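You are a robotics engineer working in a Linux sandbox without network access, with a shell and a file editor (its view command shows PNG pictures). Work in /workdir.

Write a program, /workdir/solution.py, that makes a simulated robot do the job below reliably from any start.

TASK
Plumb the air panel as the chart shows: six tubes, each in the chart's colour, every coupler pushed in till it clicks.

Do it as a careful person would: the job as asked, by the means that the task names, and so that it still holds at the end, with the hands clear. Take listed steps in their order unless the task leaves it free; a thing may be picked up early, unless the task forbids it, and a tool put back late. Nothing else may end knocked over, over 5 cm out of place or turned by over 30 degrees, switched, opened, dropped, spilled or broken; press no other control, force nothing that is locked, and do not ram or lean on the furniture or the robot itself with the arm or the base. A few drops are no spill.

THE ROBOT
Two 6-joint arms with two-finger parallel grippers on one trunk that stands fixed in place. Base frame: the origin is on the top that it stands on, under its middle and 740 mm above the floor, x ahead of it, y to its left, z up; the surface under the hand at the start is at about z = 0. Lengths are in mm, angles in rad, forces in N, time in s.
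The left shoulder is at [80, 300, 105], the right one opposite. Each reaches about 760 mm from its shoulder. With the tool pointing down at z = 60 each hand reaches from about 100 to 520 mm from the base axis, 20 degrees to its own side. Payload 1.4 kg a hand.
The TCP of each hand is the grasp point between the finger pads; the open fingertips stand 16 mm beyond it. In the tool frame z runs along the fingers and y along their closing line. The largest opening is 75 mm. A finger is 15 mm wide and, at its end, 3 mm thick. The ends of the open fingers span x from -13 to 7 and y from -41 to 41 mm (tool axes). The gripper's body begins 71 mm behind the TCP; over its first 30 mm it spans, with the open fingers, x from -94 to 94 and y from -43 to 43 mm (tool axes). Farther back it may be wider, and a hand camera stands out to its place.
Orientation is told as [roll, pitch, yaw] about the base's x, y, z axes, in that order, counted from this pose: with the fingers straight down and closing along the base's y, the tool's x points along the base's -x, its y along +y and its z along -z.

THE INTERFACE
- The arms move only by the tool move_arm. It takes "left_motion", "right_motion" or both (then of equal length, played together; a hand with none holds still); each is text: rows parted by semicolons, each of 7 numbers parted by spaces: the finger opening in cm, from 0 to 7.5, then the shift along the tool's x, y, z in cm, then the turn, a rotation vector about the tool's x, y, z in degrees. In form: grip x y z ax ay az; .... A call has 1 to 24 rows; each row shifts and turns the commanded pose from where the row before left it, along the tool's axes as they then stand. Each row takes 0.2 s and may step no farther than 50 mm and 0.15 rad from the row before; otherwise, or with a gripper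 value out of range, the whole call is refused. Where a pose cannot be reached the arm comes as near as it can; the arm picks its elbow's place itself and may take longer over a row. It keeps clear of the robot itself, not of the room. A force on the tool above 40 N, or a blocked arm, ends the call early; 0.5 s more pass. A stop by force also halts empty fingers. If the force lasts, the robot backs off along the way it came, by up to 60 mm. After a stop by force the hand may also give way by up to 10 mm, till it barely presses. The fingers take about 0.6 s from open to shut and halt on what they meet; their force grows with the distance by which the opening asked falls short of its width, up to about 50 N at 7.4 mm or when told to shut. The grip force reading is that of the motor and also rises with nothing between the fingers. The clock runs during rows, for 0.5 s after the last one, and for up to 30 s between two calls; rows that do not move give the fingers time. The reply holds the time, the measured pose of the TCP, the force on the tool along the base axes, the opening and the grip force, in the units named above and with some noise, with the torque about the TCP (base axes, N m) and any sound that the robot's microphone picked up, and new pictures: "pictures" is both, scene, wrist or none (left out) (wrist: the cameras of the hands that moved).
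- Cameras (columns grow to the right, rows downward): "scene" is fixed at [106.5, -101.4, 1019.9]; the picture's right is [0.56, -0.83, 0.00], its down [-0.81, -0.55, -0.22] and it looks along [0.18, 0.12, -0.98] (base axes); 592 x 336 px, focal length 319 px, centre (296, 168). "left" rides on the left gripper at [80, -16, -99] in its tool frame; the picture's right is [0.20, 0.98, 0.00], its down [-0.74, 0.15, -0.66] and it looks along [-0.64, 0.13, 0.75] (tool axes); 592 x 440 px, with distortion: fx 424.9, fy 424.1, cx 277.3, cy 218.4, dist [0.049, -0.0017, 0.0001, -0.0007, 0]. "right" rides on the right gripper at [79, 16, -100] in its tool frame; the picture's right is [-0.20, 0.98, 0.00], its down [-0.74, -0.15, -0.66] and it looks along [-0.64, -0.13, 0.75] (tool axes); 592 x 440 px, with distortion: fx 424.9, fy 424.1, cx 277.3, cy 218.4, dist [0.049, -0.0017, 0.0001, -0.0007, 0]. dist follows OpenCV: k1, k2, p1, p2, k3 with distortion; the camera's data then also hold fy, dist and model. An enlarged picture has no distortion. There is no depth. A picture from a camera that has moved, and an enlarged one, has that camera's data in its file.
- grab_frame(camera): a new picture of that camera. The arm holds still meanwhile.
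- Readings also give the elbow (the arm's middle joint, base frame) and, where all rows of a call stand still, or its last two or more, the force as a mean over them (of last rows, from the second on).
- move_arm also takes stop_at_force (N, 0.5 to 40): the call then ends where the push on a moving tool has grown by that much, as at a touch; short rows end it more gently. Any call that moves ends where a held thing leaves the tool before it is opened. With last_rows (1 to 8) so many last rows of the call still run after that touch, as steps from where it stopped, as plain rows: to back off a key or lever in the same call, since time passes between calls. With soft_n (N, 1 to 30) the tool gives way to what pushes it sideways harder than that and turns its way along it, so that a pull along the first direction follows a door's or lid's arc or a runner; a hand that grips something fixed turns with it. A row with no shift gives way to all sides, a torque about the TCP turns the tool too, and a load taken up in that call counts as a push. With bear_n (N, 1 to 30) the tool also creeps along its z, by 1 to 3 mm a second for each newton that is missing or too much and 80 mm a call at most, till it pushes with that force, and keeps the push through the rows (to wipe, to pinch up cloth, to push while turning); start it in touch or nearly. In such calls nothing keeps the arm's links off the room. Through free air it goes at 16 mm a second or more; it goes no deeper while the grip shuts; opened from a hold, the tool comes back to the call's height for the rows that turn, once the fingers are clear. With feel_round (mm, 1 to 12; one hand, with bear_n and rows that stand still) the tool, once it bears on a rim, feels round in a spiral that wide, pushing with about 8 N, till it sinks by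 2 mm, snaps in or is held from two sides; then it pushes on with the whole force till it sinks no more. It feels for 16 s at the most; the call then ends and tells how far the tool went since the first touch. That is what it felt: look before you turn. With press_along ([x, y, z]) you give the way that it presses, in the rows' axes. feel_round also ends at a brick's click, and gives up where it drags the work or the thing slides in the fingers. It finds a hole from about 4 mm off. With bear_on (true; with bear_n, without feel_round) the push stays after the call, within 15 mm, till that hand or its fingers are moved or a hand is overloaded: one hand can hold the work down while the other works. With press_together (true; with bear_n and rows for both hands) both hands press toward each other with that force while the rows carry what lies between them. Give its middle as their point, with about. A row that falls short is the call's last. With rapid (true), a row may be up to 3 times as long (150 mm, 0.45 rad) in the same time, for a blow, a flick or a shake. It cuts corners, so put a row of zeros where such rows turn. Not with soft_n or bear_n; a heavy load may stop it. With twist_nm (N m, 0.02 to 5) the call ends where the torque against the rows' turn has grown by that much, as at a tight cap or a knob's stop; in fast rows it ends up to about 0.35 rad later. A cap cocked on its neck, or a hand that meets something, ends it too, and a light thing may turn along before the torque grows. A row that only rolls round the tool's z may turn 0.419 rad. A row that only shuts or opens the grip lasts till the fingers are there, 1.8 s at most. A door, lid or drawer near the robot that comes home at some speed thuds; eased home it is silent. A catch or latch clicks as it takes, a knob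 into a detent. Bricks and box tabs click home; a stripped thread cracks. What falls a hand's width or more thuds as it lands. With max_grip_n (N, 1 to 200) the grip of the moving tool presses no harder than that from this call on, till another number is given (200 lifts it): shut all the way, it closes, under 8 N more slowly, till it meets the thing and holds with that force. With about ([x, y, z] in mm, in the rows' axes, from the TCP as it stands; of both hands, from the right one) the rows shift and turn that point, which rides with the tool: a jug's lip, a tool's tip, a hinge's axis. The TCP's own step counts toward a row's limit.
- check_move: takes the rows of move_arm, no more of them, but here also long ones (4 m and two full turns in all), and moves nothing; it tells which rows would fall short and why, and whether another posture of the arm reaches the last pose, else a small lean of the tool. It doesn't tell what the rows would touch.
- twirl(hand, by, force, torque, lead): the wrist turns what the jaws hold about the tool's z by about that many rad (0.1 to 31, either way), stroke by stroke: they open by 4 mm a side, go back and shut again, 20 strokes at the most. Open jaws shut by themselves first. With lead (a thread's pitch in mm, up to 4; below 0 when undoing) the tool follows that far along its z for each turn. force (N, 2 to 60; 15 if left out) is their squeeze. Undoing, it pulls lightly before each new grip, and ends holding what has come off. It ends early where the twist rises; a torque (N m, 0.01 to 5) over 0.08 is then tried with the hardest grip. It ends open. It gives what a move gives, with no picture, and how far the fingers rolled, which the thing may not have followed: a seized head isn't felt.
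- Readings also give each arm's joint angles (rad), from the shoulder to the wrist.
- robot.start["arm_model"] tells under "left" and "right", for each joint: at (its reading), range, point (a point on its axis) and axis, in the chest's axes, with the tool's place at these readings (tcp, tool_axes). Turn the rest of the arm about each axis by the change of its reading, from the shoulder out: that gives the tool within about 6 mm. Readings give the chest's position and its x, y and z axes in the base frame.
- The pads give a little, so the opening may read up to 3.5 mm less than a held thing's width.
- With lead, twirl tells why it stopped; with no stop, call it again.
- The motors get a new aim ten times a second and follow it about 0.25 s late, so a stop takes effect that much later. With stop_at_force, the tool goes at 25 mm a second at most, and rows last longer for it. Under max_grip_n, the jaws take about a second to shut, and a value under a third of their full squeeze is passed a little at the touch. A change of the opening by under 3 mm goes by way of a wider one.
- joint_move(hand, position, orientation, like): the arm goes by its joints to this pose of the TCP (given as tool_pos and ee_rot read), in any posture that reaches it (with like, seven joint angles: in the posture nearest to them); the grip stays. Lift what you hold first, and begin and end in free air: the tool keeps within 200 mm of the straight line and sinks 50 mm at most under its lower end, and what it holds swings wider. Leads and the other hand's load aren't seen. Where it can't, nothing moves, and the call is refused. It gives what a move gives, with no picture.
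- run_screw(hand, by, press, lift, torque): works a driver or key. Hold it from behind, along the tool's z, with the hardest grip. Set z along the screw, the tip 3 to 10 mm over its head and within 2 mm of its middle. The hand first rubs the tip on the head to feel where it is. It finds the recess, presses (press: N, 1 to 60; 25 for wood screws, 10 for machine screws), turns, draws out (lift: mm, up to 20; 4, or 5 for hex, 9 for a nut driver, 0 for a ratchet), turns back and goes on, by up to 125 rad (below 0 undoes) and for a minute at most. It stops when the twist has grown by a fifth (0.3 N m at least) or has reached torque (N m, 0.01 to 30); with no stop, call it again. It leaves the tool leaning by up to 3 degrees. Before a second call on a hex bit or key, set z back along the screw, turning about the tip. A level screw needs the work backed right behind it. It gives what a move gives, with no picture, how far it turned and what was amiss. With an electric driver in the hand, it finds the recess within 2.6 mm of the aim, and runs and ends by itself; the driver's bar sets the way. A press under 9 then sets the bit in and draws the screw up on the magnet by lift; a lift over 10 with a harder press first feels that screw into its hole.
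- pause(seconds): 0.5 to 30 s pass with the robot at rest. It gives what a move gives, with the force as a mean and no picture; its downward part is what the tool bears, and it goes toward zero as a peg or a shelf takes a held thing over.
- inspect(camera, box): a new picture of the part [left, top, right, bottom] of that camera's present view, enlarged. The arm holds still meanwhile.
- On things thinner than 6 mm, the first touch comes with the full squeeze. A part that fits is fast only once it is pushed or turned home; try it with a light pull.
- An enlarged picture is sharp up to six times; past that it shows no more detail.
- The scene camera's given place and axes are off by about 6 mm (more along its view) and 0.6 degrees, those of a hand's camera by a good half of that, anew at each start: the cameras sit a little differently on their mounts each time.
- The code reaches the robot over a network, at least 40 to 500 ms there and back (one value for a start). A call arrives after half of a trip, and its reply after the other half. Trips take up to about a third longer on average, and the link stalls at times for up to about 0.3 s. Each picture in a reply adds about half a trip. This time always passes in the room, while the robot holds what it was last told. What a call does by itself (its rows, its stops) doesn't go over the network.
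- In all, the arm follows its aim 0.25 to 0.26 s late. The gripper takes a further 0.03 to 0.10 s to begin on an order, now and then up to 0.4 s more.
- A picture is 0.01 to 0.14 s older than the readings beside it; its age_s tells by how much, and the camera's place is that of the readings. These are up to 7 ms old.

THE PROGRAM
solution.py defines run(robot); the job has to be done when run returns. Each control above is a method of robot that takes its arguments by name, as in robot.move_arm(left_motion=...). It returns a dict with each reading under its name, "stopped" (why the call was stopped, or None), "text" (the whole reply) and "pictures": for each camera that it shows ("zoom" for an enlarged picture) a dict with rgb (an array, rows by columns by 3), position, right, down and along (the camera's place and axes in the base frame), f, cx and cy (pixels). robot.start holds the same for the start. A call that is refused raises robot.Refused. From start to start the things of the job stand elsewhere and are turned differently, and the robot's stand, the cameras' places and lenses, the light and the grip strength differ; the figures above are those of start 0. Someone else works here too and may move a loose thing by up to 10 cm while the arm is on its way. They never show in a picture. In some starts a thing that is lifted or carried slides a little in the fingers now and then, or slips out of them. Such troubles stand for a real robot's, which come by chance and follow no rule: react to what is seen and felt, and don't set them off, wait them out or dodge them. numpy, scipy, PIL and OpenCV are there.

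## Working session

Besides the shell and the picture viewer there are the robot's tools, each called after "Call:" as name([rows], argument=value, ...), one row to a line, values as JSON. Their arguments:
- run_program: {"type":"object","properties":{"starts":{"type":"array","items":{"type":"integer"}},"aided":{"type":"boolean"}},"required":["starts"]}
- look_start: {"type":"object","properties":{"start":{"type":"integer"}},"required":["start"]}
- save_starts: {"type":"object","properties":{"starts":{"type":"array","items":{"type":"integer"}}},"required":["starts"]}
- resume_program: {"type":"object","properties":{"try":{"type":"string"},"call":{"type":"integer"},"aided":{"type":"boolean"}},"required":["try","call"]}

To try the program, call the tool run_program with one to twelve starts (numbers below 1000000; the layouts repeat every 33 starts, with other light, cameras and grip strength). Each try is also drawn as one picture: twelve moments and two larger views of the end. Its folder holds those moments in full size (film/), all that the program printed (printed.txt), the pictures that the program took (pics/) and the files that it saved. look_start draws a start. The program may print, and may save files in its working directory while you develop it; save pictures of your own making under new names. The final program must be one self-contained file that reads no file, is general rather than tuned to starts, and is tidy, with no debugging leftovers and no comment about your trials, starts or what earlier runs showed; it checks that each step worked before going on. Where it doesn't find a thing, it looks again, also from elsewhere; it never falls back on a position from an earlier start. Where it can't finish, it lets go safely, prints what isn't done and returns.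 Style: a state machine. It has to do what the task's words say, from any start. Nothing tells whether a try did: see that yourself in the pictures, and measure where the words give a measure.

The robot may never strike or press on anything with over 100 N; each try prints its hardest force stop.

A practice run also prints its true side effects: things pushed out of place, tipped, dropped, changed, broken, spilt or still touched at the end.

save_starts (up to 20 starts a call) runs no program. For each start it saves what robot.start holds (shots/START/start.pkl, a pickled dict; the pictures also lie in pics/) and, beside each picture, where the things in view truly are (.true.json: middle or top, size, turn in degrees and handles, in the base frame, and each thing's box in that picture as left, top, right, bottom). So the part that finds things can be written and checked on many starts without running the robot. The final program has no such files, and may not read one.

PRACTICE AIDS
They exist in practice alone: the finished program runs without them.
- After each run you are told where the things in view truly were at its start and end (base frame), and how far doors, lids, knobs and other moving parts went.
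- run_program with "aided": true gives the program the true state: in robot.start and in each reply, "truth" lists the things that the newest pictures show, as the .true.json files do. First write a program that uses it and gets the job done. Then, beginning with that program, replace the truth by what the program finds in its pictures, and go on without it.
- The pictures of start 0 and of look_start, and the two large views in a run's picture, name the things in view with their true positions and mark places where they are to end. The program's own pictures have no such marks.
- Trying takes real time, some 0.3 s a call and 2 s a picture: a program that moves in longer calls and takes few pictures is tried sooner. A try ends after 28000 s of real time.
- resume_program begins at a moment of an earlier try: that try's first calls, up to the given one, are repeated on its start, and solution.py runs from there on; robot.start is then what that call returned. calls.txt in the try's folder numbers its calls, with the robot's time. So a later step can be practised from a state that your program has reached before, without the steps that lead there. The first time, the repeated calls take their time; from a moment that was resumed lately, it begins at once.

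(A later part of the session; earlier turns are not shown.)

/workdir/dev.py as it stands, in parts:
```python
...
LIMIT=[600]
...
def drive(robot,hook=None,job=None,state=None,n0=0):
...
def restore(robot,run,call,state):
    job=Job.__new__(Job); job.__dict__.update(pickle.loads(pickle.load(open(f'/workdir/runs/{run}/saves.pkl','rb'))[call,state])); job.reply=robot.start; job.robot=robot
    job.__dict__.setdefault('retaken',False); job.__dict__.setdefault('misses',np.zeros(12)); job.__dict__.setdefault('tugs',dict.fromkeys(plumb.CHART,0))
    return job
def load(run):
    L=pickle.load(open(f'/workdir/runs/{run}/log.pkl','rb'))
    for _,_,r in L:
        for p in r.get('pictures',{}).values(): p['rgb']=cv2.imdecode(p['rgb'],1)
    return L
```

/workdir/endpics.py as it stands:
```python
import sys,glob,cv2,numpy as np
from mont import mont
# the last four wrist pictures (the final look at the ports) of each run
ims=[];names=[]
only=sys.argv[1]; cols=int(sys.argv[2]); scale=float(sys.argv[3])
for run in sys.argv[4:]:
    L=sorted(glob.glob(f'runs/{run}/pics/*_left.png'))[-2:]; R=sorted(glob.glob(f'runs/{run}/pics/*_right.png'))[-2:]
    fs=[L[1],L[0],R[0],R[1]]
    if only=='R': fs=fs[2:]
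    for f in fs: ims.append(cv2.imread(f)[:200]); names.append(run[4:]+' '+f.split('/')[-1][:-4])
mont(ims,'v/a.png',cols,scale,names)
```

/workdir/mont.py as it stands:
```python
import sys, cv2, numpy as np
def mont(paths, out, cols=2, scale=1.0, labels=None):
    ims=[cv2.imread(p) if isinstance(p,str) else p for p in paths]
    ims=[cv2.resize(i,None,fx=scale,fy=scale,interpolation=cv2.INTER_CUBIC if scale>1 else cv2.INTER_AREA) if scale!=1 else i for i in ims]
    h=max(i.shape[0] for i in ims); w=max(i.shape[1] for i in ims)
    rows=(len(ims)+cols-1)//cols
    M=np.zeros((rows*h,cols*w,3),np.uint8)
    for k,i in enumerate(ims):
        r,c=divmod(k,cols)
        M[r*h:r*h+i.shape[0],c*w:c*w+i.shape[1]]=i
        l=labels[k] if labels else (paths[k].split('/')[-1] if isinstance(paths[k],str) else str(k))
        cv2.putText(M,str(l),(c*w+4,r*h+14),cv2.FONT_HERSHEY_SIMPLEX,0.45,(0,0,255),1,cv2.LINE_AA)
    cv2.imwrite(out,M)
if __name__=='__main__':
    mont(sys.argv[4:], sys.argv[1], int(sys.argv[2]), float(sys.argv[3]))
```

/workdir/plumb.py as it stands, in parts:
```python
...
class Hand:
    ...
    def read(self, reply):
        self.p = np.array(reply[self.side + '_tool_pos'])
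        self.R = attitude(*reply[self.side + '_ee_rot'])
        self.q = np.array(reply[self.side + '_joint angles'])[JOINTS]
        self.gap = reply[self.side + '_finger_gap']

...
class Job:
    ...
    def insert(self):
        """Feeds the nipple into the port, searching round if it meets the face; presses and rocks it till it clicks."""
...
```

Call:
run_program(starts=[1216])

```text
start 1216: the program ran to its end; ended at 16 s after 7 calls; force stops 0; side effects: none; picture: runs/069_start1216/film.png
truly, at the start (base frame, mm): black air tube middle [198.0, 291.0, 4.0]; black coupler middle [305.0, 314.0, 7.0], turned -95.0 degrees; black coupler middle [300.0, 250.0, 7.0], turned -95.0 degrees; blue air tube middle [283.0, 209.0, 4.0]; blue coupler middle [396.0, 199.0, 7.0], turned -121.0 degrees; blue coupler middle [363.0, 144.0, 7.0], turned -121.0 degrees; yellow air tube middle [280.0, 64.0, 4.0]; yellow coupler middle [389.0, 61.0, 7.0], turned -109.0 degrees; yellow coupler middle [369.0, 0.0, 7.0], turned -109.0 degrees; blue air tube middle [278.0, -104.0, 4.0]; blue coupler middle [378.0, -64.0, 7.0], turned -83.0 degrees; blue coupler middle [385.0, -127.0, 7.0], turned -83.0 degrees; yellow air tube middle [183.0, -216.0, 7.0]; yellow coupler middle [273.0, -150.0, 7.0], turned -71.0 degrees; yellow coupler middle [288.0, -210.0, 7.0], turned -69.0 degrees; black air tube middle [230.0, -290.0, 6.0]
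truly, at the end (base frame, mm): black air tube middle [198.0, 291.0, 4.0]; black coupler middle [305.0, 314.0, 7.0], turned -95.0 degrees; black coupler middle [300.0, 250.0, 7.0], turned -95.0 degrees; blue air tube middle [283.0, 209.0, 4.0]; blue coupler middle [396.0, 199.0, 7.0], turned -121.0 degrees; blue coupler middle [363.0, 144.0, 7.0], turned -121.0 degrees; yellow air tube middle [280.0, 64.0, 4.0]; yellow coupler middle [389.0, 61.0, 7.0], turned -109.0 degrees; yellow coupler middle [369.0, 0.0, 7.0], turned -109.0 degrees; blue air tube middle [278.0, -104.0, 4.0]; blue coupler middle [378.0, -64.0, 7.0], turned -83.0 degrees; blue coupler middle [385.0, -127.0, 7.0], turned -83.0 degrees; yellow air tube middle [183.0, -216.0, 7.0]; yellow coupler middle [273.0, -150.0, 7.0], turned -71.0 degrees; yellow coupler middle [288.0, -210.0, 7.0], turned -69.0 degrees; black air tube middle [230.0, -290.0, 6.0]
RESULT plugged 0 tries [0. 0. 1. 0. 0. 0. 0. 0. 0. 0. 0. 0.] calls 7 t 15.0 cpu 6
```

```bash
cd /workdir && cat runs/069_start1216/log.txt | cut -c1-250; cat > solution.py <<'EOF'
import sys; sys.path.insert(0,'/workdir')
import dev,pickle,numpy as np
dev.LIMIT[0]=640
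def run(robot):
    S=pickle.load(open('/workdir/runs/069_start1216/saves.pkl','rb'))
    call=[k[0] for k in S if k[1]=='choose'][0]
    job=dev.restore(robot,'069_start1216',call,'choose')
    for h in job.hands.values(): h.read(robot.start); h.aim=(h.p,h.R); h.opening=0
    job.plugged=set(range(12))-{8}; job.loose=[]; job.fresh=True; job.checked=True
    job.hand=job.hands['right']
    dev.drive(robot,job=job,state='choose',n0=174)
EOF
```

```text
[0 t=0] survey 
stock al288,318/-3(0.98,0.00) al284,253/0(0.90,0.21) ul381,205/-27(0.93,0.01) ul351,149/-28(0.89,0.01) ll379,67/-15(0.97,0.01) ll360,6/-15(0.97,0.01) ur370,-58/5(0.93,0.02) ur380,-120/8(0.78,0.02) lr269,-145/20(0.98,0.17) lr285,-205/21(0.99,0.02) ar3
panel [437.59  -2.41   0.03]
left 19 [-0.94  0.87 -0.7   3.76  1.06  2.48 -0.02  0.14  0.36] [ 1.99  3.   -3.6 ] rms 0.55
right 23 [ 1.97  0.36 -0.37 -0.11  2.68  2.54 -0.    0.05  0.21] [ 4.04  4.71 -1.91] rms 0.50
[7 t=15] choose 
RESULT plugged 0 tries [0. 0. 1. 0. 0. 0. 0. 0. 0. 0. 0. 0.] calls 7 t 15.0 cpu 6
```

Call:
resume_program(try="068_start1216", call=174)

```text
start 1216: the program crashed; ended at 641 s after 129 calls; force stops 1, the hardest at 42 N; side effects: ap black5 tube a is still touched; picture: runs/070_start1216/film.png
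truly, at the start (base frame, mm): black air tube middle [198.0, 291.0, 4.0]; black coupler middle [305.0, 314.0, 7.0], turned -95.0 degrees; black coupler middle [300.0, 250.0, 7.0], turned -95.0 degrees; blue air tube middle [283.0, 209.0, 4.0]; blue coupler middle [396.0, 199.0, 7.0], turned -121.0 degrees; blue coupler middle [363.0, 144.0, 7.0], turned -121.0 degrees; yellow air tube middle [280.0, 64.0, 4.0]; yellow coupler middle [389.0, 61.0, 7.0], turned -109.0 degrees; yellow coupler middle [369.0, 0.0, 7.0], turned -109.0 degrees; blue air tube middle [278.0, -104.0, 4.0]; blue coupler middle [378.0, -64.0, 7.0], turned -83.0 degrees; blue coupler middle [385.0, -127.0, 7.0], turned -83.0 degrees; yellow air tube middle [183.0, -216.0, 7.0]; yellow coupler middle [273.0, -150.0, 7.0], turned -71.0 degrees; yellow coupler middle [288.0, -210.0, 7.0], turned -69.0 degrees; black air tube middle [230.0, -290.0, 6.0]
truly, at the end (base frame, mm): black air tube middle [344.0, 194.0, 27.0]; black coupler middle [435.0, 300.0, 40.0], turned -90.0 degrees; black coupler middle [435.0, 90.0, 40.0], turned -90.0 degrees; blue air tube middle [340.0, 126.0, 21.0]; blue coupler middle [435.0, 220.0, 40.0], turned -90.0 degrees; blue coupler middle [435.0, 50.0, 39.0], turned -90.0 degrees; yellow air tube middle [337.0, 90.0, 23.0]; yellow coupler middle [435.0, 170.0, 39.0], turned -90.0 degrees; yellow coupler middle [435.0, 10.0, 40.0], turned -90.0 degrees; blue air tube middle [337.0, -107.0, 22.0]; blue coupler middle [435.0, -30.0, 40.0], turned -90.0 degrees; blue coupler middle [434.0, -189.0, 40.0], turned -92.0 degrees; yellow air tube middle [337.0, -156.0, 24.0]; yellow coupler middle [435.0, -70.0, 40.0], turned -90.0 degrees; yellow coupler middle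 [432.0, -240.0, 40.0], turned -89.0 degrees; black air tube middle [303.0, -327.0, 12.0]
RESULT plugged 11 tries [0. 0. 0. 0. 0. 0. 0. 0. 6. 0. 0. 0.] calls 303 t 640.7 cpu 34
time cap
```

```bash
cd /workdir && cp plumb_v16.py solution.py; cut -c1-200 runs/070_start1216/log.txt | grep -v '   port'
```

```text
[174 t=369] choose 
[174 t=369] tug 
[187 t=398] let_go 
   TUG [ 282. -221.] 44 z-1 0.09 (-0.2, 0) r gap 4.6 to [ 261. -295.   26.]
[188 t=401] scan 
stock ar433,-254/-73(0.41,0.03)
stock ar428,-254/-65(0.59,0.06)
[192 t=411] choose 
[192 t=411] approach X
[192 t=411] tug 
[205 t=441] let_go 
   TUG [ 276. -222.] 41 z-1 0.0 (-0.2, 0) r gap 4.2 to [ 257. -298.   27.]
   shake 2.7 [ 255. -295.   93.]
[207 t=448] scan 
stock 
stock 
stock 
stock 
stock 
stock 
stock 
[216 t=468] choose 
[216 t=468] check_ports 
[218 t=474] scan 
stock 
stock 
stock 
stock 
stock 
stock 
stock 
[227 t=498] choose 
[227 t=498] tug 
[240 t=528] let_go 
   TUG [ 276. -228.] 35 z-1 0.0 (-0.2, 0) r gap 4.4 to [ 241. -293.   27.]
   shake 4.0 [ 241. -293.   93.]
[242 t=534] scan 
stock ar423,-232/-28(0.58,0.06)
[245 t=541] choose 
[245 t=541] approach X
   none
   hover [ 425.7 -237. ] -11.3 0.14 0.22 (-0.47, 0.4) dip 0  ~
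   none~
   none
   hover [ 428.  -241.9] -18.2 0.45 0.24 (-0.6, 0) dip 3  ~
   none~
[259 t=556] grasp 
   >> call 264 stopped in row 4 (right hand): the force on the tool passed its limit at 42 N (the readings are from after the stop); the commanded pose is now the measured one
   grip (-21, 35, 0) [-9.3 31.4 11.2] 31.5
[264 t=565] let_go 
[265 t=568] scan 
stock ar413,-237/-38(0.67,0.10)
[268 t=575] choose 
[268 t=575] approach X
   hover [ 419.4 -306.6] -46.3 0.53 0.04 (-0.47, 0) dip -5  
   none~
   hover [ 392.1 -293.6] -68.7 0.47 0.26 (-0.47, 0) dip 10  ~
   none
   none~
   hover [ 428.9 -296.8] -120.0 0.01 0.03 (-0.6, 0.4) dip -1  ~
[280 t=591] tug 
[293 t=621] let_go 
   TUG [ 257. -242.] 45 z-1 0.01 (-0.2, 0) r gap 4.2 to [ 224. -309.   27.]
[294 t=624] scan 
stock ar310,-212/63(0.90,0.02)
[297 t=630] choose 
[297 t=630] approach X
   hover [ 310.8 -213.4] 62.2 0.9 0.04 (-0.47, 0) dip -5  
[301 t=634] grasp 
   grip (-28, -21, 0) [0.2 0.5 0.2] 12.8
RESULT plugged 11 tries [0. 0. 0. 0. 0. 0. 0. 0. 6. 0. 0. 0.] calls 303 t 640.7 cpu 34
```

```bash
cd /workdir && cp plumb_v17.py solution.py && md5sum solution.py && diff plumb_v16.py solution.py | head -70
```

```text
66a1bb95b23df9c594bae029bca338da  solution.py
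721c721,722
< MOST_TUGS = 4           # for one tube
---
> MOST_TUGS = 8           # for one tube
> MOST_UNBURYINGS = 2     # tugs for a coupler that is seen and within reach, but lies under other tubes
954c955,958
<         """Looks for bits of a coupler's tube: first those that lie free, near it and far from a plugged end."""
---
>         """Looks for bits of a coupler's tube: first those that lie free, near it and far from a plugged end.
> 
>         With each comes how far from that end it may be drawn.
>         """
961,965c965,969
<         costs = way / (200 if coupler.score else 2000) + (way < 40)
<         for anchor in anchors:
<             costs += np.maximum(260 - way_along(places, anchor), 0) / 150
<         bits = {bit_of_tube(clouds, coupler.colour, place): cost for place, cost in zip(places, costs) if cost < 3}
<         return sorted(filter(None, bits), key=lambda bit: bits[bit] + 2 * bit.clutter)
---
>         tether = np.min([np.full(len(places), 300.0)] + [way_along(places, anchor) for anchor in anchors], axis=0)
>         costs = way / (200 if coupler.score else 2000) + (way < 40) + (300 - tether) / 150
>         bits = {bit_of_tube(clouds, coupler.colour, places[i]): i for i in np.flatnonzero(costs < 3)}
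>         best = sorted(filter(None, bits), key=lambda bit: costs[bits[bit]] + 2 * bit.clutter)
>         return [(bit, max(tether[bits[bit]] - 60, 160)) for bit in best]
1192c1196,1197
<         """Draws a coupler that cannot be found or taken out of its place, by the nearest free bit of its tube."""
---
>         """Draws a coupler that cannot be taken out of its place by a free bit of its tube; an unseen one is drawn
>         away from the panel."""
1202c1207
<             taut = sum(max(np.linalg.norm(spot - anchor) - max(np.linalg.norm(self.target.place - anchor), 160), 0)
---
>             taut = sum(max(np.linalg.norm(spot - anchor) - max(np.linalg.norm(self.target.place - anchor), slack), 0)
1204c1209,1211
<             return np.linalg.norm(spot - coupler.place) - abs(self.panel[0] - 180 - spot[0]) / 2 - 2 * taut
---
>             out = self.panel[0] - spot[0]
>             gain = np.linalg.norm(spot - coupler.place) if coupler.score else out
>             return gain - abs(out - 180) / 2 - 2 * taut - 2 * max(out - 260, 0)
1206c1213
<         for self.target in self.free_bits(coupler, anchors)[:10]:
---
>         for self.target, slack in self.free_bits(coupler, anchors)[:10]:
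1244c1251
<                 return self.tug if buried and self.tugs[target.tube] < MOST_TUGS / 2 else self.grasp
---
>                 return self.tug if buried and self.tugs[target.tube] < MOST_UNBURYINGS else self.grasp
```

Call:
run_program(starts=[1222,1223,1224,1225,1226,1227,1228,1229,1230,1231,1232])

```text
start 1222: the program ran to its end; ended at 294 s after 170 calls; force stops 0; side effects: none; picture: runs/071_start1222/film.png
truly, at the start (base frame, mm): black air tube middle [191.0, 269.0, 4.0]; black coupler middle [289.0, 316.0, 7.0], turned -82.0 degrees; black coupler middle [299.0, 253.0, 7.0], turned -82.0 degrees; blue air tube middle [263.0, 184.0, 4.0]; blue coupler middle [368.0, 214.0, 7.0], turned -91.0 degrees; blue coupler middle [367.0, 150.0, 7.0], turned -91.0 degrees; yellow air tube middle [228.0, 27.0, 4.0]; yellow coupler middle [317.0, 90.0, 7.0], turned -71.0 degrees; yellow coupler middle [338.0, 30.0, 7.0], turned -71.0 degrees; blue air tube middle [277.0, -92.0, 4.0]; blue coupler middle [358.0, -18.0, 7.0], turned -65.0 degrees; blue coupler middle [385.0, -76.0, 7.0], turned -65.0 degrees; yellow air tube middle [241.0, -131.0, 6.0]; yellow coupler middle [346.0, -123.0, 8.0], turned -107.0 degrees; yellow coupler middle [339.0, -190.0, 7.0], turned -107.0 degrees; black air tube middle [250.0, -365.0, 4.0]
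truly, at the end (base frame, mm): black air tube middle [344.0, 194.0, 28.0]; black coupler middle [435.0, 300.0, 40.0], turned -90.0 degrees; black coupler middle [435.0, 90.0, 40.0], turned -90.0 degrees; blue air tube middle [339.0, 135.0, 21.0]; blue coupler middle [435.0, 220.0, 40.0], turned -90.0 degrees; blue coupler middle [435.0, 50.0, 39.0], turned -90.0 degrees; yellow air tube middle [337.0, 90.0, 23.0]; yellow coupler middle [435.0, 170.0, 40.0], turned -90.0 degrees; yellow coupler middle [435.0, 10.0, 40.0], turned -90.0 degrees; blue air tube middle [335.0, -111.0, 38.0]; blue coupler middle [435.0, -30.0, 40.0], turned -90.0 degrees; blue coupler middle [435.0, -190.0, 40.0], turned -91.0 degrees; yellow air tube middle [342.0, -153.0, 31.0]; yellow coupler middle [435.0, -70.0, 40.0], turned 90.0 degrees; yellow coupler middle [435.0, -240.0, 39.0], turned 90.0 degrees; black air tube middle [343.0, -213.0, 39.0]

start 1223: the program ran to its end; ended at 261 s after 147 calls; force stops 0; side effects: none; picture: runs/071_start1223/film.png
truly, at the start (base frame, mm): black air tube middle [255.0, 311.0, 4.0]; black coupler middle [347.0, 370.0, 7.0], turned -74.0 degrees; black coupler middle [364.0, 309.0, 7.0], turned -74.0 degrees; blue air tube middle [271.0, 186.0, 4.0]; blue coupler middle [368.0, 237.0, 7.0], turned -79.0 degrees; blue coupler middle [380.0, 174.0, 7.0], turned -79.0 degrees; yellow air tube middle [273.0, 47.0, 4.0]; yellow coupler middle [381.0, 61.0, 7.0], turned -100.0 degrees; yellow coupler middle [371.0, -2.0, 7.0], turned -100.0 degrees; blue air tube middle [247.0, -77.0, 4.0]; blue coupler middle [354.0, -60.0, 7.0], turned -98.0 degrees; blue coupler middle [345.0, -124.0, 7.0], turned -98.0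 degrees; yellow air tube middle [214.0, -217.0, 4.0]; yellow coupler middle [310.0, -166.0, 7.0], turned -79.0 degrees; yellow coupler middle [322.0, -229.0, 7.0], turned -79.0 degrees; black air tube middle [286.0, -393.0, 4.0]
truly, at the end (base frame, mm): black air tube middle [344.0, 195.0, 26.0]; black coupler middle [435.0, 300.0, 40.0], turned -90.0 degrees; black coupler middle [435.0, 90.0, 40.0], turned -90.0 degrees; blue air tube middle [339.0, 135.0, 23.0]; blue coupler middle [435.0, 220.0, 40.0], turned -90.0 degrees; blue coupler middle [435.0, 50.0, 40.0], turned -90.0 degrees; yellow air tube middle [338.0, 88.0, 20.0]; yellow coupler middle [435.0, 170.0, 39.0], turned -89.0 degrees; yellow coupler middle [435.0, 10.0, 40.0], turned -90.0 degrees; blue air tube middle [338.0, -110.0, 21.0]; blue coupler middle [435.0, -30.0, 40.0], turned -90.0 degrees; blue coupler middle [435.0, -190.0, 40.0], turned -90.0 degrees; yellow air tube middle [338.0, -155.0, 23.0]; yellow coupler middle [435.0, -70.0, 40.0], turned -90.0 degrees; yellow coupler middle [435.0, -240.0, 40.0], turned -90.0 degrees; black air tube middle [344.0, -215.0, 27.0]

start 1224: the program ran to its end; ended at 319 s after 161 calls; force stops 0; side effects: none; picture: runs/071_start1224/film.png
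truly, at the start (base frame, mm): black air tube middle [302.0, 306.0, 4.0]; black coupler middle [408.0, 329.0, 7.0], turned -95.0 degrees; black coupler middle [403.0, 265.0, 7.0], turned -95.0 degrees; blue air tube middle [265.0, 168.0, 4.0]; blue coupler middle [374.0, 162.0, 7.0], turned -110.0 degrees; blue coupler middle [352.0, 102.0, 7.0], turned -110.0 degrees; yellow air tube middle [237.0, 35.0, 4.0]; yellow coupler middle [346.0, 44.0, 7.0], turned -103.0 degrees; yellow coupler middle [332.0, -19.0, 7.0], turned -103.0 degrees; blue air tube middle [279.0, -99.0, 4.0]; blue coupler middle [380.0, -59.0, 7.0], turned -85.0 degrees; blue coupler middle [386.0, -122.0, 7.0], turned -85.0 degrees; yellow air tube middle [223.0, -254.0, 4.0]; yellow coupler middle [330.0, -234.0, 7.0], turned -97.0 degrees; yellow coupler middle [323.0, -298.0, 7.0], turned -97.0 degrees; black air tube middle [286.0, -423.0, 4.0]
truly, at the end (base frame, mm): black air tube middle [344.0, 144.0, 27.0]; black coupler middle [435.0, 250.0, 40.0], turned -90.0 degrees; black coupler middle [435.0, 40.0, 40.0], turned -90.0 degrees; blue air tube middle [339.0, 85.0, 21.0]; blue coupler middle [435.0, 170.0, 40.0], turned -90.0 degrees; blue coupler middle [435.0, 0.0, 40.0], turned -91.0 degrees; yellow air tube middle [337.0, 41.0, 23.0]; yellow coupler middle [435.0, 120.0, 40.0], turned -90.0 degrees; yellow coupler middle [435.0, -40.0, 40.0], turned -90.0 degrees; blue air tube middle [338.0, -160.0, 21.0]; blue coupler middle [435.0, -80.0, 40.0], turned -90.0 degrees; blue coupler middle [435.0, -240.0, 40.0], turned -90.0 degrees; yellow air tube middle [339.0, -204.0, 24.0]; yellow coupler middle [435.0, -120.0, 40.0], turned -90.0 degrees; yellow coupler middle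 [435.0, -290.0, 40.0], turned -90.0 degrees; black air tube middle [344.0, -265.0, 27.0]

start 1225: the program ran to its end; ended at 257 s after 145 calls; force stops 0; side effects: none; picture: runs/071_start1225/film.png
truly, at the start (base frame, mm): black air tube middle [285.0, 282.0, 4.0]; black coupler middle [379.0, 335.0, 7.0], turned -77.0 degrees; black coupler middle [395.0, 273.0, 7.0], turned -76.0 degrees; blue air tube middle [237.0, 194.0, 4.0]; blue coupler middle [345.0, 220.0, 7.0], turned -92.0 degrees; blue coupler middle [338.0, 157.0, 7.0], turned -95.0 degrees; yellow air tube middle [227.0, -11.0, 4.0]; yellow coupler middle [304.0, 67.0, 7.0], turned -62.0 degrees; yellow coupler middle [334.0, 11.0, 7.0], turned -62.0 degrees; blue air tube middle [295.0, 23.0, 11.0]; blue coupler middle [394.0, 67.0, 7.0], turned -86.0 degrees; blue coupler middle [399.0, 3.0, 7.0], turned -86.0 degrees; yellow air tube middle [288.0, -232.0, 4.0]; yellow coupler middle [379.0, -172.0, 7.0], turned -73.0 degrees; yellow coupler middle [397.0, -233.0, 7.0], turned -73.0 degrees; black air tube middle [213.0, -304.0, 4.0]
truly, at the end (base frame, mm): black air tube middle [344.0, 195.0, 27.0]; black coupler middle [435.0, 300.0, 40.0], turned -90.0 degrees; black coupler middle [435.0, 90.0, 40.0], turned -90.0 degrees; blue air tube middle [338.0, 135.0, 24.0]; blue coupler middle [435.0, 220.0, 40.0], turned -90.0 degrees; blue coupler middle [435.0, 50.0, 40.0], turned -90.0 degrees; yellow air tube middle [338.0, 90.0, 22.0]; yellow coupler middle [435.0, 170.0, 40.0], turned -90.0 degrees; yellow coupler middle [435.0, 10.0, 40.0], turned -90.0 degrees; blue air tube middle [337.0, -113.0, 27.0]; blue coupler middle [435.0, -30.0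, 40.0], turned -90.0 degrees; blue coupler middle [435.0, -190.0, 40.0], turned -90.0 degrees; yellow air tube middle [339.0, -155.0, 22.0]; yellow coupler middle [435.0, -70.0, 40.0], turned -90.0 degrees; yellow coupler middle [435.0, -240.0, 40.0], turned -90.0 degrees; black air tube middle [343.0, -214.0, 29.0]

start 1226: the program ran to its end; ended at 271 s after 152 calls; force stops 0; side effects: none; picture: runs/071_start1226/film.png
truly, at the start (base frame, mm): black air tube middle [275.0, 324.0, 4.0]; black coupler middle [371.0, 377.0, 7.0], turned -78.0 degrees; black coupler middle [384.0, 315.0, 7.0], turned -78.0 degrees; blue air tube middle [178.0, 112.0, 5.0]; blue coupler middle [286.0, 132.0, 7.0], turned -97.0 degrees; blue coupler middle [276.0, 68.0, 8.0], turned -96.0 degrees; yellow air tube middle [288.0, 68.0, 4.0]; yellow coupler middle [387.0, 115.0, 7.0], turned -82.0 degrees; yellow coupler middle [396.0, 51.0, 7.0], turned -82.0 degrees; blue air tube middle [289.0, -88.0, 4.0]; blue coupler middle [396.0, -65.0, 7.0], turned -95.0 degrees; blue coupler middle [391.0, -128.0, 7.0], turned -95.0 degrees; yellow air tube middle [215.0, -236.0, 4.0]; yellow coupler middle [278.0, -148.0, 7.0], turned -53.0 degrees; yellow coupler middle [317.0, -199.0, 7.0], turned -53.0 degrees; black air tube middle [287.0, -395.0, 4.0]
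truly, at the end (base frame, mm): black air tube middle [344.0, 195.0, 27.0]; black coupler middle [435.0, 300.0, 40.0], turned -90.0 degrees; black coupler middle [435.0, 90.0, 40.0], turned -90.0 degrees; blue air tube middle [338.0, 135.0, 24.0]; blue coupler middle [435.0, 220.0, 40.0], turned -90.0 degrees; blue coupler middle [435.0, 50.0, 40.0], turned -90.0 degrees; yellow air tube middle [338.0, 90.0, 21.0]; yellow coupler middle [435.0, 170.0, 40.0], turned -90.0 degrees; yellow coupler middle [435.0, 10.0, 40.0], turned -90.0 degrees; blue air tube middle [339.0, -100.0, 23.0]; blue coupler middle [435.0, -30.0, 40.0], turned -89.0 degrees; blue coupler middle [435.0, -190.0, 40.0], turned -90.0 degrees; yellow air tube middle [339.0, -156.0, 22.0]; yellow coupler middle [435.0, -71.0, 40.0], turned -88.0 degrees; yellow coupler middle [435.0, -240.0, 40.0], turned -90.0 degrees; black air tube middle [343.0, -213.0, 30.0]

start 1227: the program ran to its end; ended at 306 s after 162 calls; force stops 0; side effects: none; picture: runs/071_start1227/film.png
truly, at the start (base frame, mm): black air tube middle [254.0, 271.0, 4.0]; black coupler middle [362.0, 280.0, 7.0], turned -102.0 degrees; black coupler middle [349.0, 218.0, 7.0], turned -102.0 degrees; blue air tube middle [192.0, 119.0, 4.0]; blue coupler middle [294.0, 157.0, 7.0], turned -87.0 degrees; blue coupler middle [298.0, 93.0, 7.0], turned -87.0 degrees; yellow air tube middle [229.0, -36.0, 4.0]; yellow coupler middle [312.0, 36.0, 7.0], turned -66.0 degrees; yellow coupler middle [338.0, -23.0, 7.0], turned -66.0 degrees; blue air tube middle [255.0, -125.0, 4.0]; blue coupler middle [356.0, -80.0, 7.0], turned -83.0 degrees; blue coupler middle [362.0, -144.0, 7.0], turned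 -84.0 degrees; yellow air tube middle [185.0, -163.0, 6.0]; yellow coupler middle [286.0, -114.0, 7.0], turned -78.0 degrees; yellow coupler middle [290.0, -178.0, 7.0], turned -80.0 degrees; black air tube middle [252.0, -347.0, 4.0]
truly, at the end (base frame, mm): black air tube middle [344.0, 145.0, 26.0]; black coupler middle [435.0, 250.0, 40.0], turned -90.0 degrees; black coupler middle [435.0, 40.0, 40.0], turned -90.0 degrees; blue air tube middle [339.0, 85.0, 23.0]; blue coupler middle [435.0, 170.0, 40.0], turned -90.0 degrees; blue coupler middle [435.0, 0.0, 40.0], turned -90.0 degrees; yellow air tube middle [338.0, 41.0, 21.0]; yellow coupler middle [435.0, 120.0, 40.0], turned -91.0 degrees; blue air tube middle [341.0, -176.0, 22.0]; blue coupler middle [435.0, -240.0, 40.0], turned -90.0 degrees; yellow air tube middle [340.0, -196.0, 24.0]; yellow coupler middle [435.0, -120.0, 40.0], turned -90.0 degrees; yellow coupler middle [435.0, -290.0, 40.0], turned -90.0 degrees; black air tube middle [344.0, -264.0, 26.0]; black coupler middle [435.0, -160.0, 40.0], turned -90.0 degrees; black coupler middle [435.0, -370.0, 40.0], turned -90.0 degrees

start 1228: the program ran to its end; ended at 332 s after 168 calls; force stops 0; side effects: none; picture: runs/071_start1228/film.png
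truly, at the start (base frame, mm): black air tube middle [264.0, 231.0, 7.0]; black coupler middle [331.0, 306.0, 7.0], turned -66.0 degrees; black coupler middle [379.0, 258.0, 8.0], turned -64.0 degrees; blue air tube middle [292.0, 197.0, 4.0]; blue coupler middle [404.0, 185.0, 7.0], turned -114.0 degrees; blue coupler middle [372.0, 127.0, 7.0], turned -108.0 degrees; yellow air tube middle [275.0, -91.0, 6.0]; yellow coupler middle [374.0, -58.0, 7.0], turned -90.0 degrees; yellow coupler middle [384.0, -121.0, 7.0], turned -92.0 degrees; blue air tube middle [270.0, -125.0, 4.0]; blue coupler middle [376.0, -90.0, 7.0], turned -89.0 degrees; blue coupler middle [373.0, -154.0, 7.0], turned -89.0 degrees; yellow air tube middle [259.0, -230.0, 4.0]; yellow coupler middle [368.0, -234.0, 7.0], turned -109.0 degrees; yellow coupler middle [347.0, -295.0, 7.0], turned -109.0 degrees; black air tube middle [256.0, -347.0, 4.0]
truly, at the end (base frame, mm): black air tube middle [344.0, 145.0, 25.0]; black coupler middle [435.0, 250.0, 40.0], turned -90.0 degrees; black coupler middle [435.0, 40.0, 39.0], turned -90.0 degrees; blue air tube middle [338.0, 85.0, 23.0]; blue coupler middle [435.0, 170.0, 40.0], turned -90.0 degrees; blue coupler middle [435.0, 0.0, 40.0], turned -90.0 degrees; yellow air tube middle [338.0, 40.0, 21.0]; yellow coupler middle [435.0, 120.0, 40.0], turned -90.0 degrees; yellow coupler middle [435.0, -40.0, 40.0], turned -90.0 degrees; blue air tube middle [338.0, -158.0, 21.0]; blue coupler middle [435.0, -80.0, 40.0], turned -90.0 degrees; blue coupler middle [435.0, -240.0, 40.0], turned -91.0 degrees; yellow air tube middle [339.0, -205.0, 23.0]; yellow coupler middle [435.0, -120.0, 40.0], turned -90.0 degrees; yellow coupler middle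 [435.0, -290.0, 40.0], turned -90.0 degrees; black air tube middle [344.0, -265.0, 26.0]

start 1229: the program ran to its end; ended at 296 s after 151 calls; force stops 0; side effects: none; picture: runs/071_start1229/film.png
truly, at the start (base frame, mm): black air tube middle [253.0, 264.0, 4.0]; black coupler middle [362.0, 279.0, 7.0], turned -99.0 degrees; black coupler middle [351.0, 216.0, 7.0], turned -99.0 degrees; blue air tube middle [250.0, 133.0, 4.0]; blue coupler middle [353.0, 169.0, 7.0], turned -88.0 degrees; blue coupler middle [355.0, 105.0, 7.0], turned -88.0 degrees; yellow air tube middle [260.0, 20.0, 4.0]; yellow coupler middle [369.0, 25.0, 7.0], turned -105.0 degrees; yellow coupler middle [353.0, -37.0, 7.0], turned -105.0 degrees; blue air tube middle [249.0, -119.0, 4.0]; blue coupler middle [350.0, -78.0, 7.0], turned -85.0 degrees; blue coupler middle [355.0, -141.0, 7.0], turned -85.0 degrees; yellow air tube middle [258.0, -219.0, 4.0]; yellow coupler middle [367.0, -229.0, 7.0], turned -112.0 degrees; yellow coupler middle [343.0, -289.0, 7.0], turned -112.0 degrees; black air tube middle [284.0, -411.0, 4.0]
truly, at the end (base frame, mm): black air tube middle [344.0, 144.0, 27.0]; black coupler middle [435.0, 250.0, 40.0], turned -90.0 degrees; black coupler middle [435.0, 40.0, 40.0], turned -90.0 degrees; blue air tube middle [339.0, 84.0, 22.0]; blue coupler middle [435.0, 170.0, 40.0], turned -90.0 degrees; blue coupler middle [435.0, 0.0, 40.0], turned -90.0 degrees; yellow air tube middle [337.0, 41.0, 23.0]; yellow coupler middle [435.0, 120.0, 40.0], turned -90.0 degrees; yellow coupler middle [435.0, -40.0, 40.0], turned -90.0 degrees; blue air tube middle [337.0, -160.0, 23.0]; blue coupler middle [435.0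, -240.0, 40.0], turned -90.0 degrees; yellow air tube middle [339.0, -204.0, 21.0]; yellow coupler middle [435.0, -120.0, 40.0], turned -90.0 degrees; yellow coupler middle [435.0, -290.0, 40.0], turned -90.0 degrees; black air tube middle [344.0, -264.0, 27.0]; cable tie carton middle [380.0, 520.0, 33.0], turned -94.0 degrees

start 1230: the program ran to its end; ended at 331 s after 154 calls; force stops 0; side effects: none; picture: runs/071_start1230/film.png
truly, at the start (base frame, mm): black air tube middle [238.0, 340.0, 4.0]; black coupler middle [346.0, 356.0, 7.0], turned -99.0 degrees; black coupler middle [336.0, 292.0, 7.0], turned -99.0 degrees; blue air tube middle [234.0, 194.0, 4.0]; blue coupler middle [329.0, 247.0, 7.0], turned -78.0 degrees; blue coupler middle [343.0, 185.0, 7.0], turned -78.0 degrees; yellow air tube middle [253.0, 86.0, 4.0]; yellow coupler middle [360.0, 110.0, 7.0], turned -94.0 degrees; yellow coupler middle [355.0, 46.0, 7.0], turned -94.0 degrees; blue air tube middle [297.0, -12.0, 4.0]; blue coupler middle [404.0, 11.0, 7.0], turned -95.0 degrees; blue coupler middle [398.0, -53.0, 7.0], turned -95.0 degrees; yellow air tube middle [174.0, -49.0, 5.0]; yellow coupler middle [277.0, -14.0, 8.0], turned -89.0 degrees; yellow coupler middle [281.0, -78.0, 7.0], turned -89.0 degrees; black air tube middle [290.0, -287.0, 4.0]
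truly, at the end (base frame, mm): black air tube middle [344.0, 244.0, 28.0]; black coupler middle [435.0, 350.0, 40.0], turned -90.0 degrees; black coupler middle [435.0, 140.0, 40.0], turned -90.0 degrees; blue air tube middle [339.0, 184.0, 21.0]; blue coupler middle [435.0, 270.0, 40.0], turned -90.0 degrees; blue coupler middle [435.0, 100.0, 40.0], turned -90.0 degrees; yellow air tube middle [337.0, 140.0, 23.0]; yellow coupler middle [435.0, 220.0, 40.0], turned -90.0 degrees; yellow coupler middle [435.0, 60.0, 40.0], turned -90.0 degrees; blue air tube middle [343.0, -82.0, 22.0]; blue coupler middle [435.0, 20.0, 40.0], turned -89.0 degrees; blue coupler middle [435.0, -140.0, 40.0], turned -89.0 degrees; yellow air tube middle [339.0, -99.0, 22.0]; yellow coupler middle [435.0, -20.0, 39.0], turned -90.0 degrees; yellow coupler middle [435.0, -190.0, 40.0], turned -90.0 degrees; black air tube middle [344.0, -164.0, 28.0]

start 1231: the program ran to its end; ended at 312 s after 154 calls; force stops 1, the hardest at 42 N; side effects: none; picture: runs/071_start1231/film.png
truly, at the start (base frame, mm): black air tube middle [236.0, 366.0, 4.0]; black coupler middle [345.0, 371.0, 7.0], turned -105.0 degrees; black coupler middle [329.0, 309.0, 7.0], turned -105.0 degrees; blue air tube middle [254.0, 233.0, 4.0]; blue coupler middle [363.0, 237.0, 7.0], turned -105.0 degrees; blue coupler middle [346.0, 175.0, 7.0], turned -105.0 degrees; yellow air tube middle [227.0, 76.0, 4.0]; yellow coupler middle [335.0, 97.0, 7.0], turned -96.0 degrees; yellow coupler middle [328.0, 33.0, 7.0], turned -96.0 degrees; blue air tube middle [266.0, -40.0, 4.0]; blue coupler middle [370.0, -5.0, 7.0], turned -88.0 degrees; blue coupler middle [372.0, -69.0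, 7.0], turned -88.0 degrees; yellow air tube middle [179.0, -204.0, 4.0]; yellow coupler middle [272.0, -146.0, 7.0], turned -76.0 degrees; yellow coupler middle [288.0, -208.0, 7.0], turned -76.0 degrees; black air tube middle [248.0, -374.0, 4.0]
truly, at the end (base frame, mm): black air tube middle [344.0, 194.0, 26.0]; black coupler middle [435.0, 300.0, 40.0], turned -89.0 degrees; black coupler middle [435.0, 90.0, 40.0], turned -90.0 degrees; blue air tube middle [338.0, 134.0, 23.0]; blue coupler middle [435.0, 220.0, 40.0], turned -90.0 degrees; blue coupler middle [435.0, 50.0, 40.0], turned -90.0 degrees; yellow air tube middle [338.0, 90.0, 21.0]; yellow coupler middle [435.0, 170.0, 40.0], turned -90.0 degrees; yellow coupler middle [435.0, 10.0, 40.0], turned -90.0 degrees; blue air tube middle [338.0, -106.0, 32.0]; blue coupler middle [435.0, -30.0, 40.0], turned -88.0 degrees; blue coupler middle [435.0, -190.0, 40.0], turned -90.0 degrees; yellow air tube middle [339.0, -155.0, 22.0]; yellow coupler middle [435.0, -70.0, 40.0], turned -90.0 degrees; yellow coupler middle [435.0, -240.0, 40.0], turned -90.0 degrees; black air tube middle [343.0, -214.0, 33.0]

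start 1232: the program ran to its end; ended at 286 s after 160 calls; force stops 0; side effects: none; picture: runs/071_start1232/film.png
truly, at the start (base frame, mm): black air tube middle [268.0, 252.0, 6.0]; black coupler middle [336.0, 336.0, 7.0], turned -58.0 degrees; black coupler middle [373.0, 284.0, 7.0], turned -57.0 degrees; blue air tube middle [237.0, 223.0, 5.0]; blue coupler middle [348.0, 227.0, 8.0], turned -109.0 degrees; blue coupler middle [328.0, 162.0, 7.0], turned -105.0 degrees; yellow air tube middle [237.0, 96.0, 4.0]; yellow coupler middle [342.0, 124.0, 7.0], turned -92.0 degrees; yellow coupler middle [340.0, 60.0, 7.0], turned -92.0 degrees; blue air tube middle [258.0, -4.0, 4.0]; blue coupler middle [369.0, -16.0, 7.0], turned -108.0 degrees; blue coupler middle [341.0, -69.0, 7.0], turned -110.0 degrees; yellow air tube middle [284.0, -117.0, 4.0]; yellow coupler middle [392.0, -122.0, 7.0], turned -107.0 degrees; yellow coupler middle [372.0, -183.0, 7.0], turned -109.0 degrees; black air tube middle [179.0, -364.0, 4.0]
truly, at the end (base frame, mm): black air tube middle [347.0, 192.0, 36.0]; black coupler middle [435.0, 300.0, 40.0], turned -89.0 degrees; black coupler middle [435.0, 90.0, 40.0], turned -91.0 degrees; blue air tube middle [350.0, 128.0, 28.0]; blue coupler middle [435.0, 220.0, 40.0], turned -89.0 degrees; blue coupler middle [435.0, 50.0, 40.0], turned -90.0 degrees; yellow air tube middle [339.0, 84.0, 20.0]; yellow coupler middle [435.0, 170.0, 40.0], turned -90.0 degrees; yellow coupler middle [435.0, 10.0, 40.0], turned -90.0 degrees; blue air tube middle [339.0, -124.0, 24.0]; blue coupler middle [435.0, -30.0, 40.0], turned -89.0 degrees; blue coupler middle [435.0, -190.0, 40.0], turned -90.0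 degrees; yellow air tube middle [340.0, -144.0, 23.0]; yellow coupler middle [435.0, -70.0, 40.0], turned -90.0 degrees; yellow coupler middle [435.0, -240.0, 40.0], turned -91.0 degrees; black air tube middle [344.0, -214.0, 28.0]
```

```bash
cd /workdir && for d in runs/071_*; do echo -n "$(wc -c < $d/printed.txt) "; done; python3 endpics.py A 4 0.54 $(ls runs | grep ^071)
```

```text
0 0 0 0 0 0 0 0 0 0 0 
```

View /workdir/v/a.png

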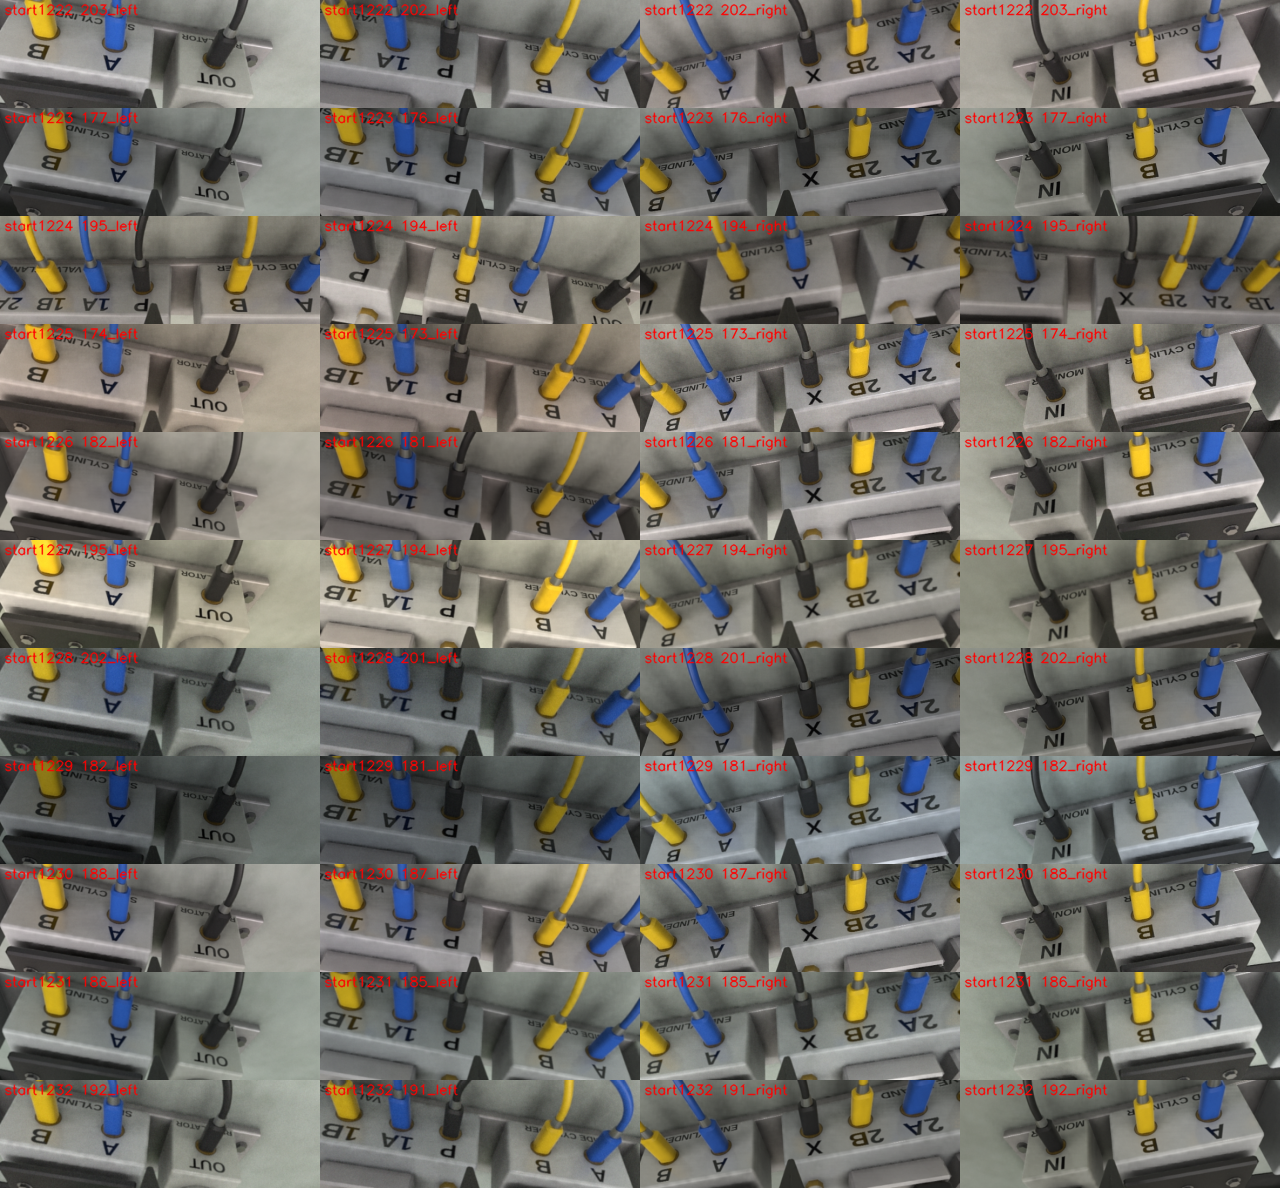

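```bash
cd /workdir && python3 - <<'EOF'
import glob,os,re,cv2
from mont import mont
ims=[cv2.imread('runs/071_start1224/pics/193_right.png')[:330]]; lab=['1224 193r']
for d in sorted(glob.glob('runs/071_*')):
    L={int(f[-12:-9]) for f in glob.glob(d+'/pics/*_left.png')}; R={int(f[-13:-10]) for f in glob.glob(d+'/pics/*_right.png')}
    both=sorted(L&R); single=sorted(L^R)
    mid=[n for n in both if single[0]<n<single[-1]]
    print(d[-4:],'mid-run scans',mid)
    for n in mid:
        if n-1 not in mid and n-2 not in mid:
            k=max(s for s in single if s<n); side='left' if k in L else 'right'
            ims+= [cv2.imread(f'{d}/pics/{k:03d}_{side}.png')[:330], cv2.imread(f'{d}/pics/{n+1 if n+1 in both else n:03d}_{side}.png')[:330]]; lab+=[f'{d[-4:]} {k}{side[0]}',f'{d[-4:]} scan']
mont(ims[:24],'v/a.png',4,0.54,lab[:24])
EOF
cmp solution.py runs/071_start1222/solution.py && echo same file as tried; awk 'length>120' solution.py | wc -l; grep -n -E 'open\(|pickle|truth\b.*\[|import (os|sys|dev)|print\(' solution.py; python3 -m pyflakes solution.py 2>&1 | head -3
```

```text
1222 mid-run scans [104, 105, 107]
1223 mid-run scans []
1224 mid-run scans [178, 179, 180]
1225 mid-run scans []
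1226 mid-run scans [66, 67, 69]
1227 mid-run scans [97, 98, 100]
1228 mid-run scans [68, 69, 71]
1229 mid-run scans []
1230 mid-run scans [71, 72, 74]
1231 mid-run scans [105, 106, 107]
1232 mid-run scans []
same file as tried
0
1114:            print('The panel was not found.')
1371:                print(f'Not done: the {COLOURS[tube.colour]} tube is not plugged into {PORTS[port]}.')
python3.13: No module named pyflakes
```

View /workdir/v/a.png

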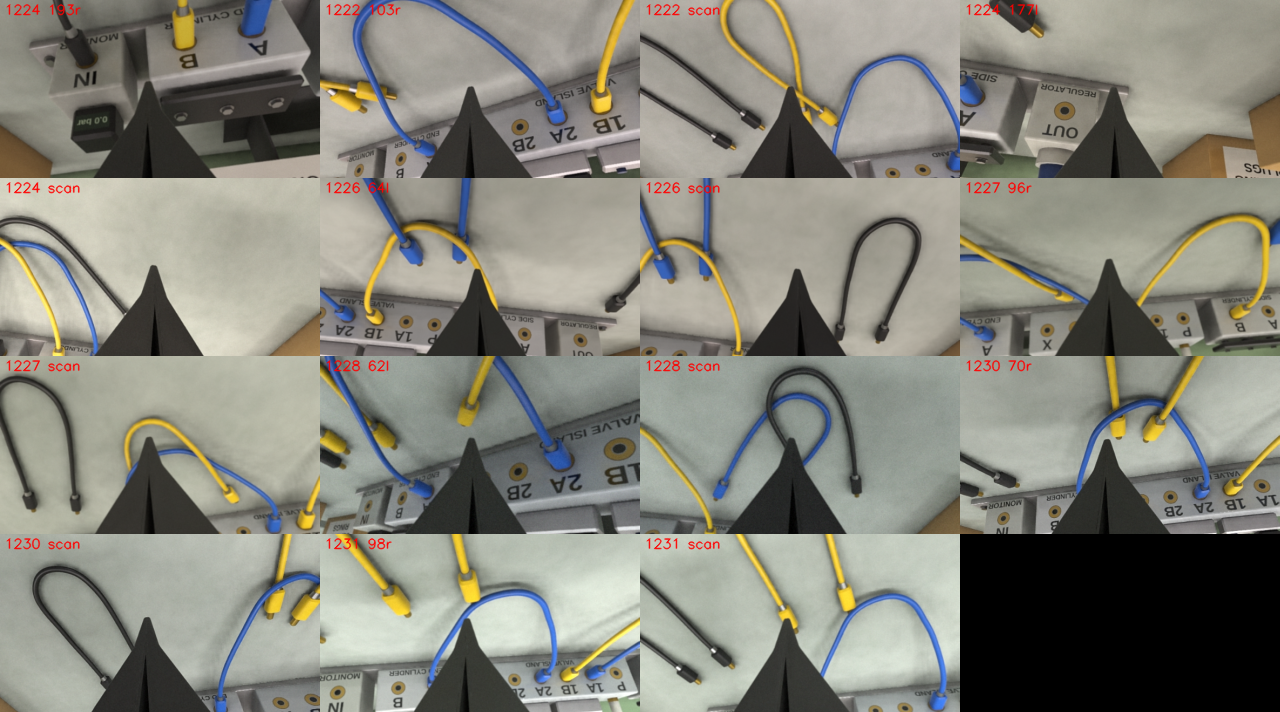

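```bash
cd /workdir && md5sum solution.py && python3 -c "import ast;ast.parse(open('solution.py').read());print('parses')" && grep -nE "open\(|imwrite|imread|truth|pickle" solution.py | head
```

```text
66a1bb95b23df9c594bae029bca338da  solution.py
parses
579:    """One arm's readings, and the errors that lie between them and the truth.
```

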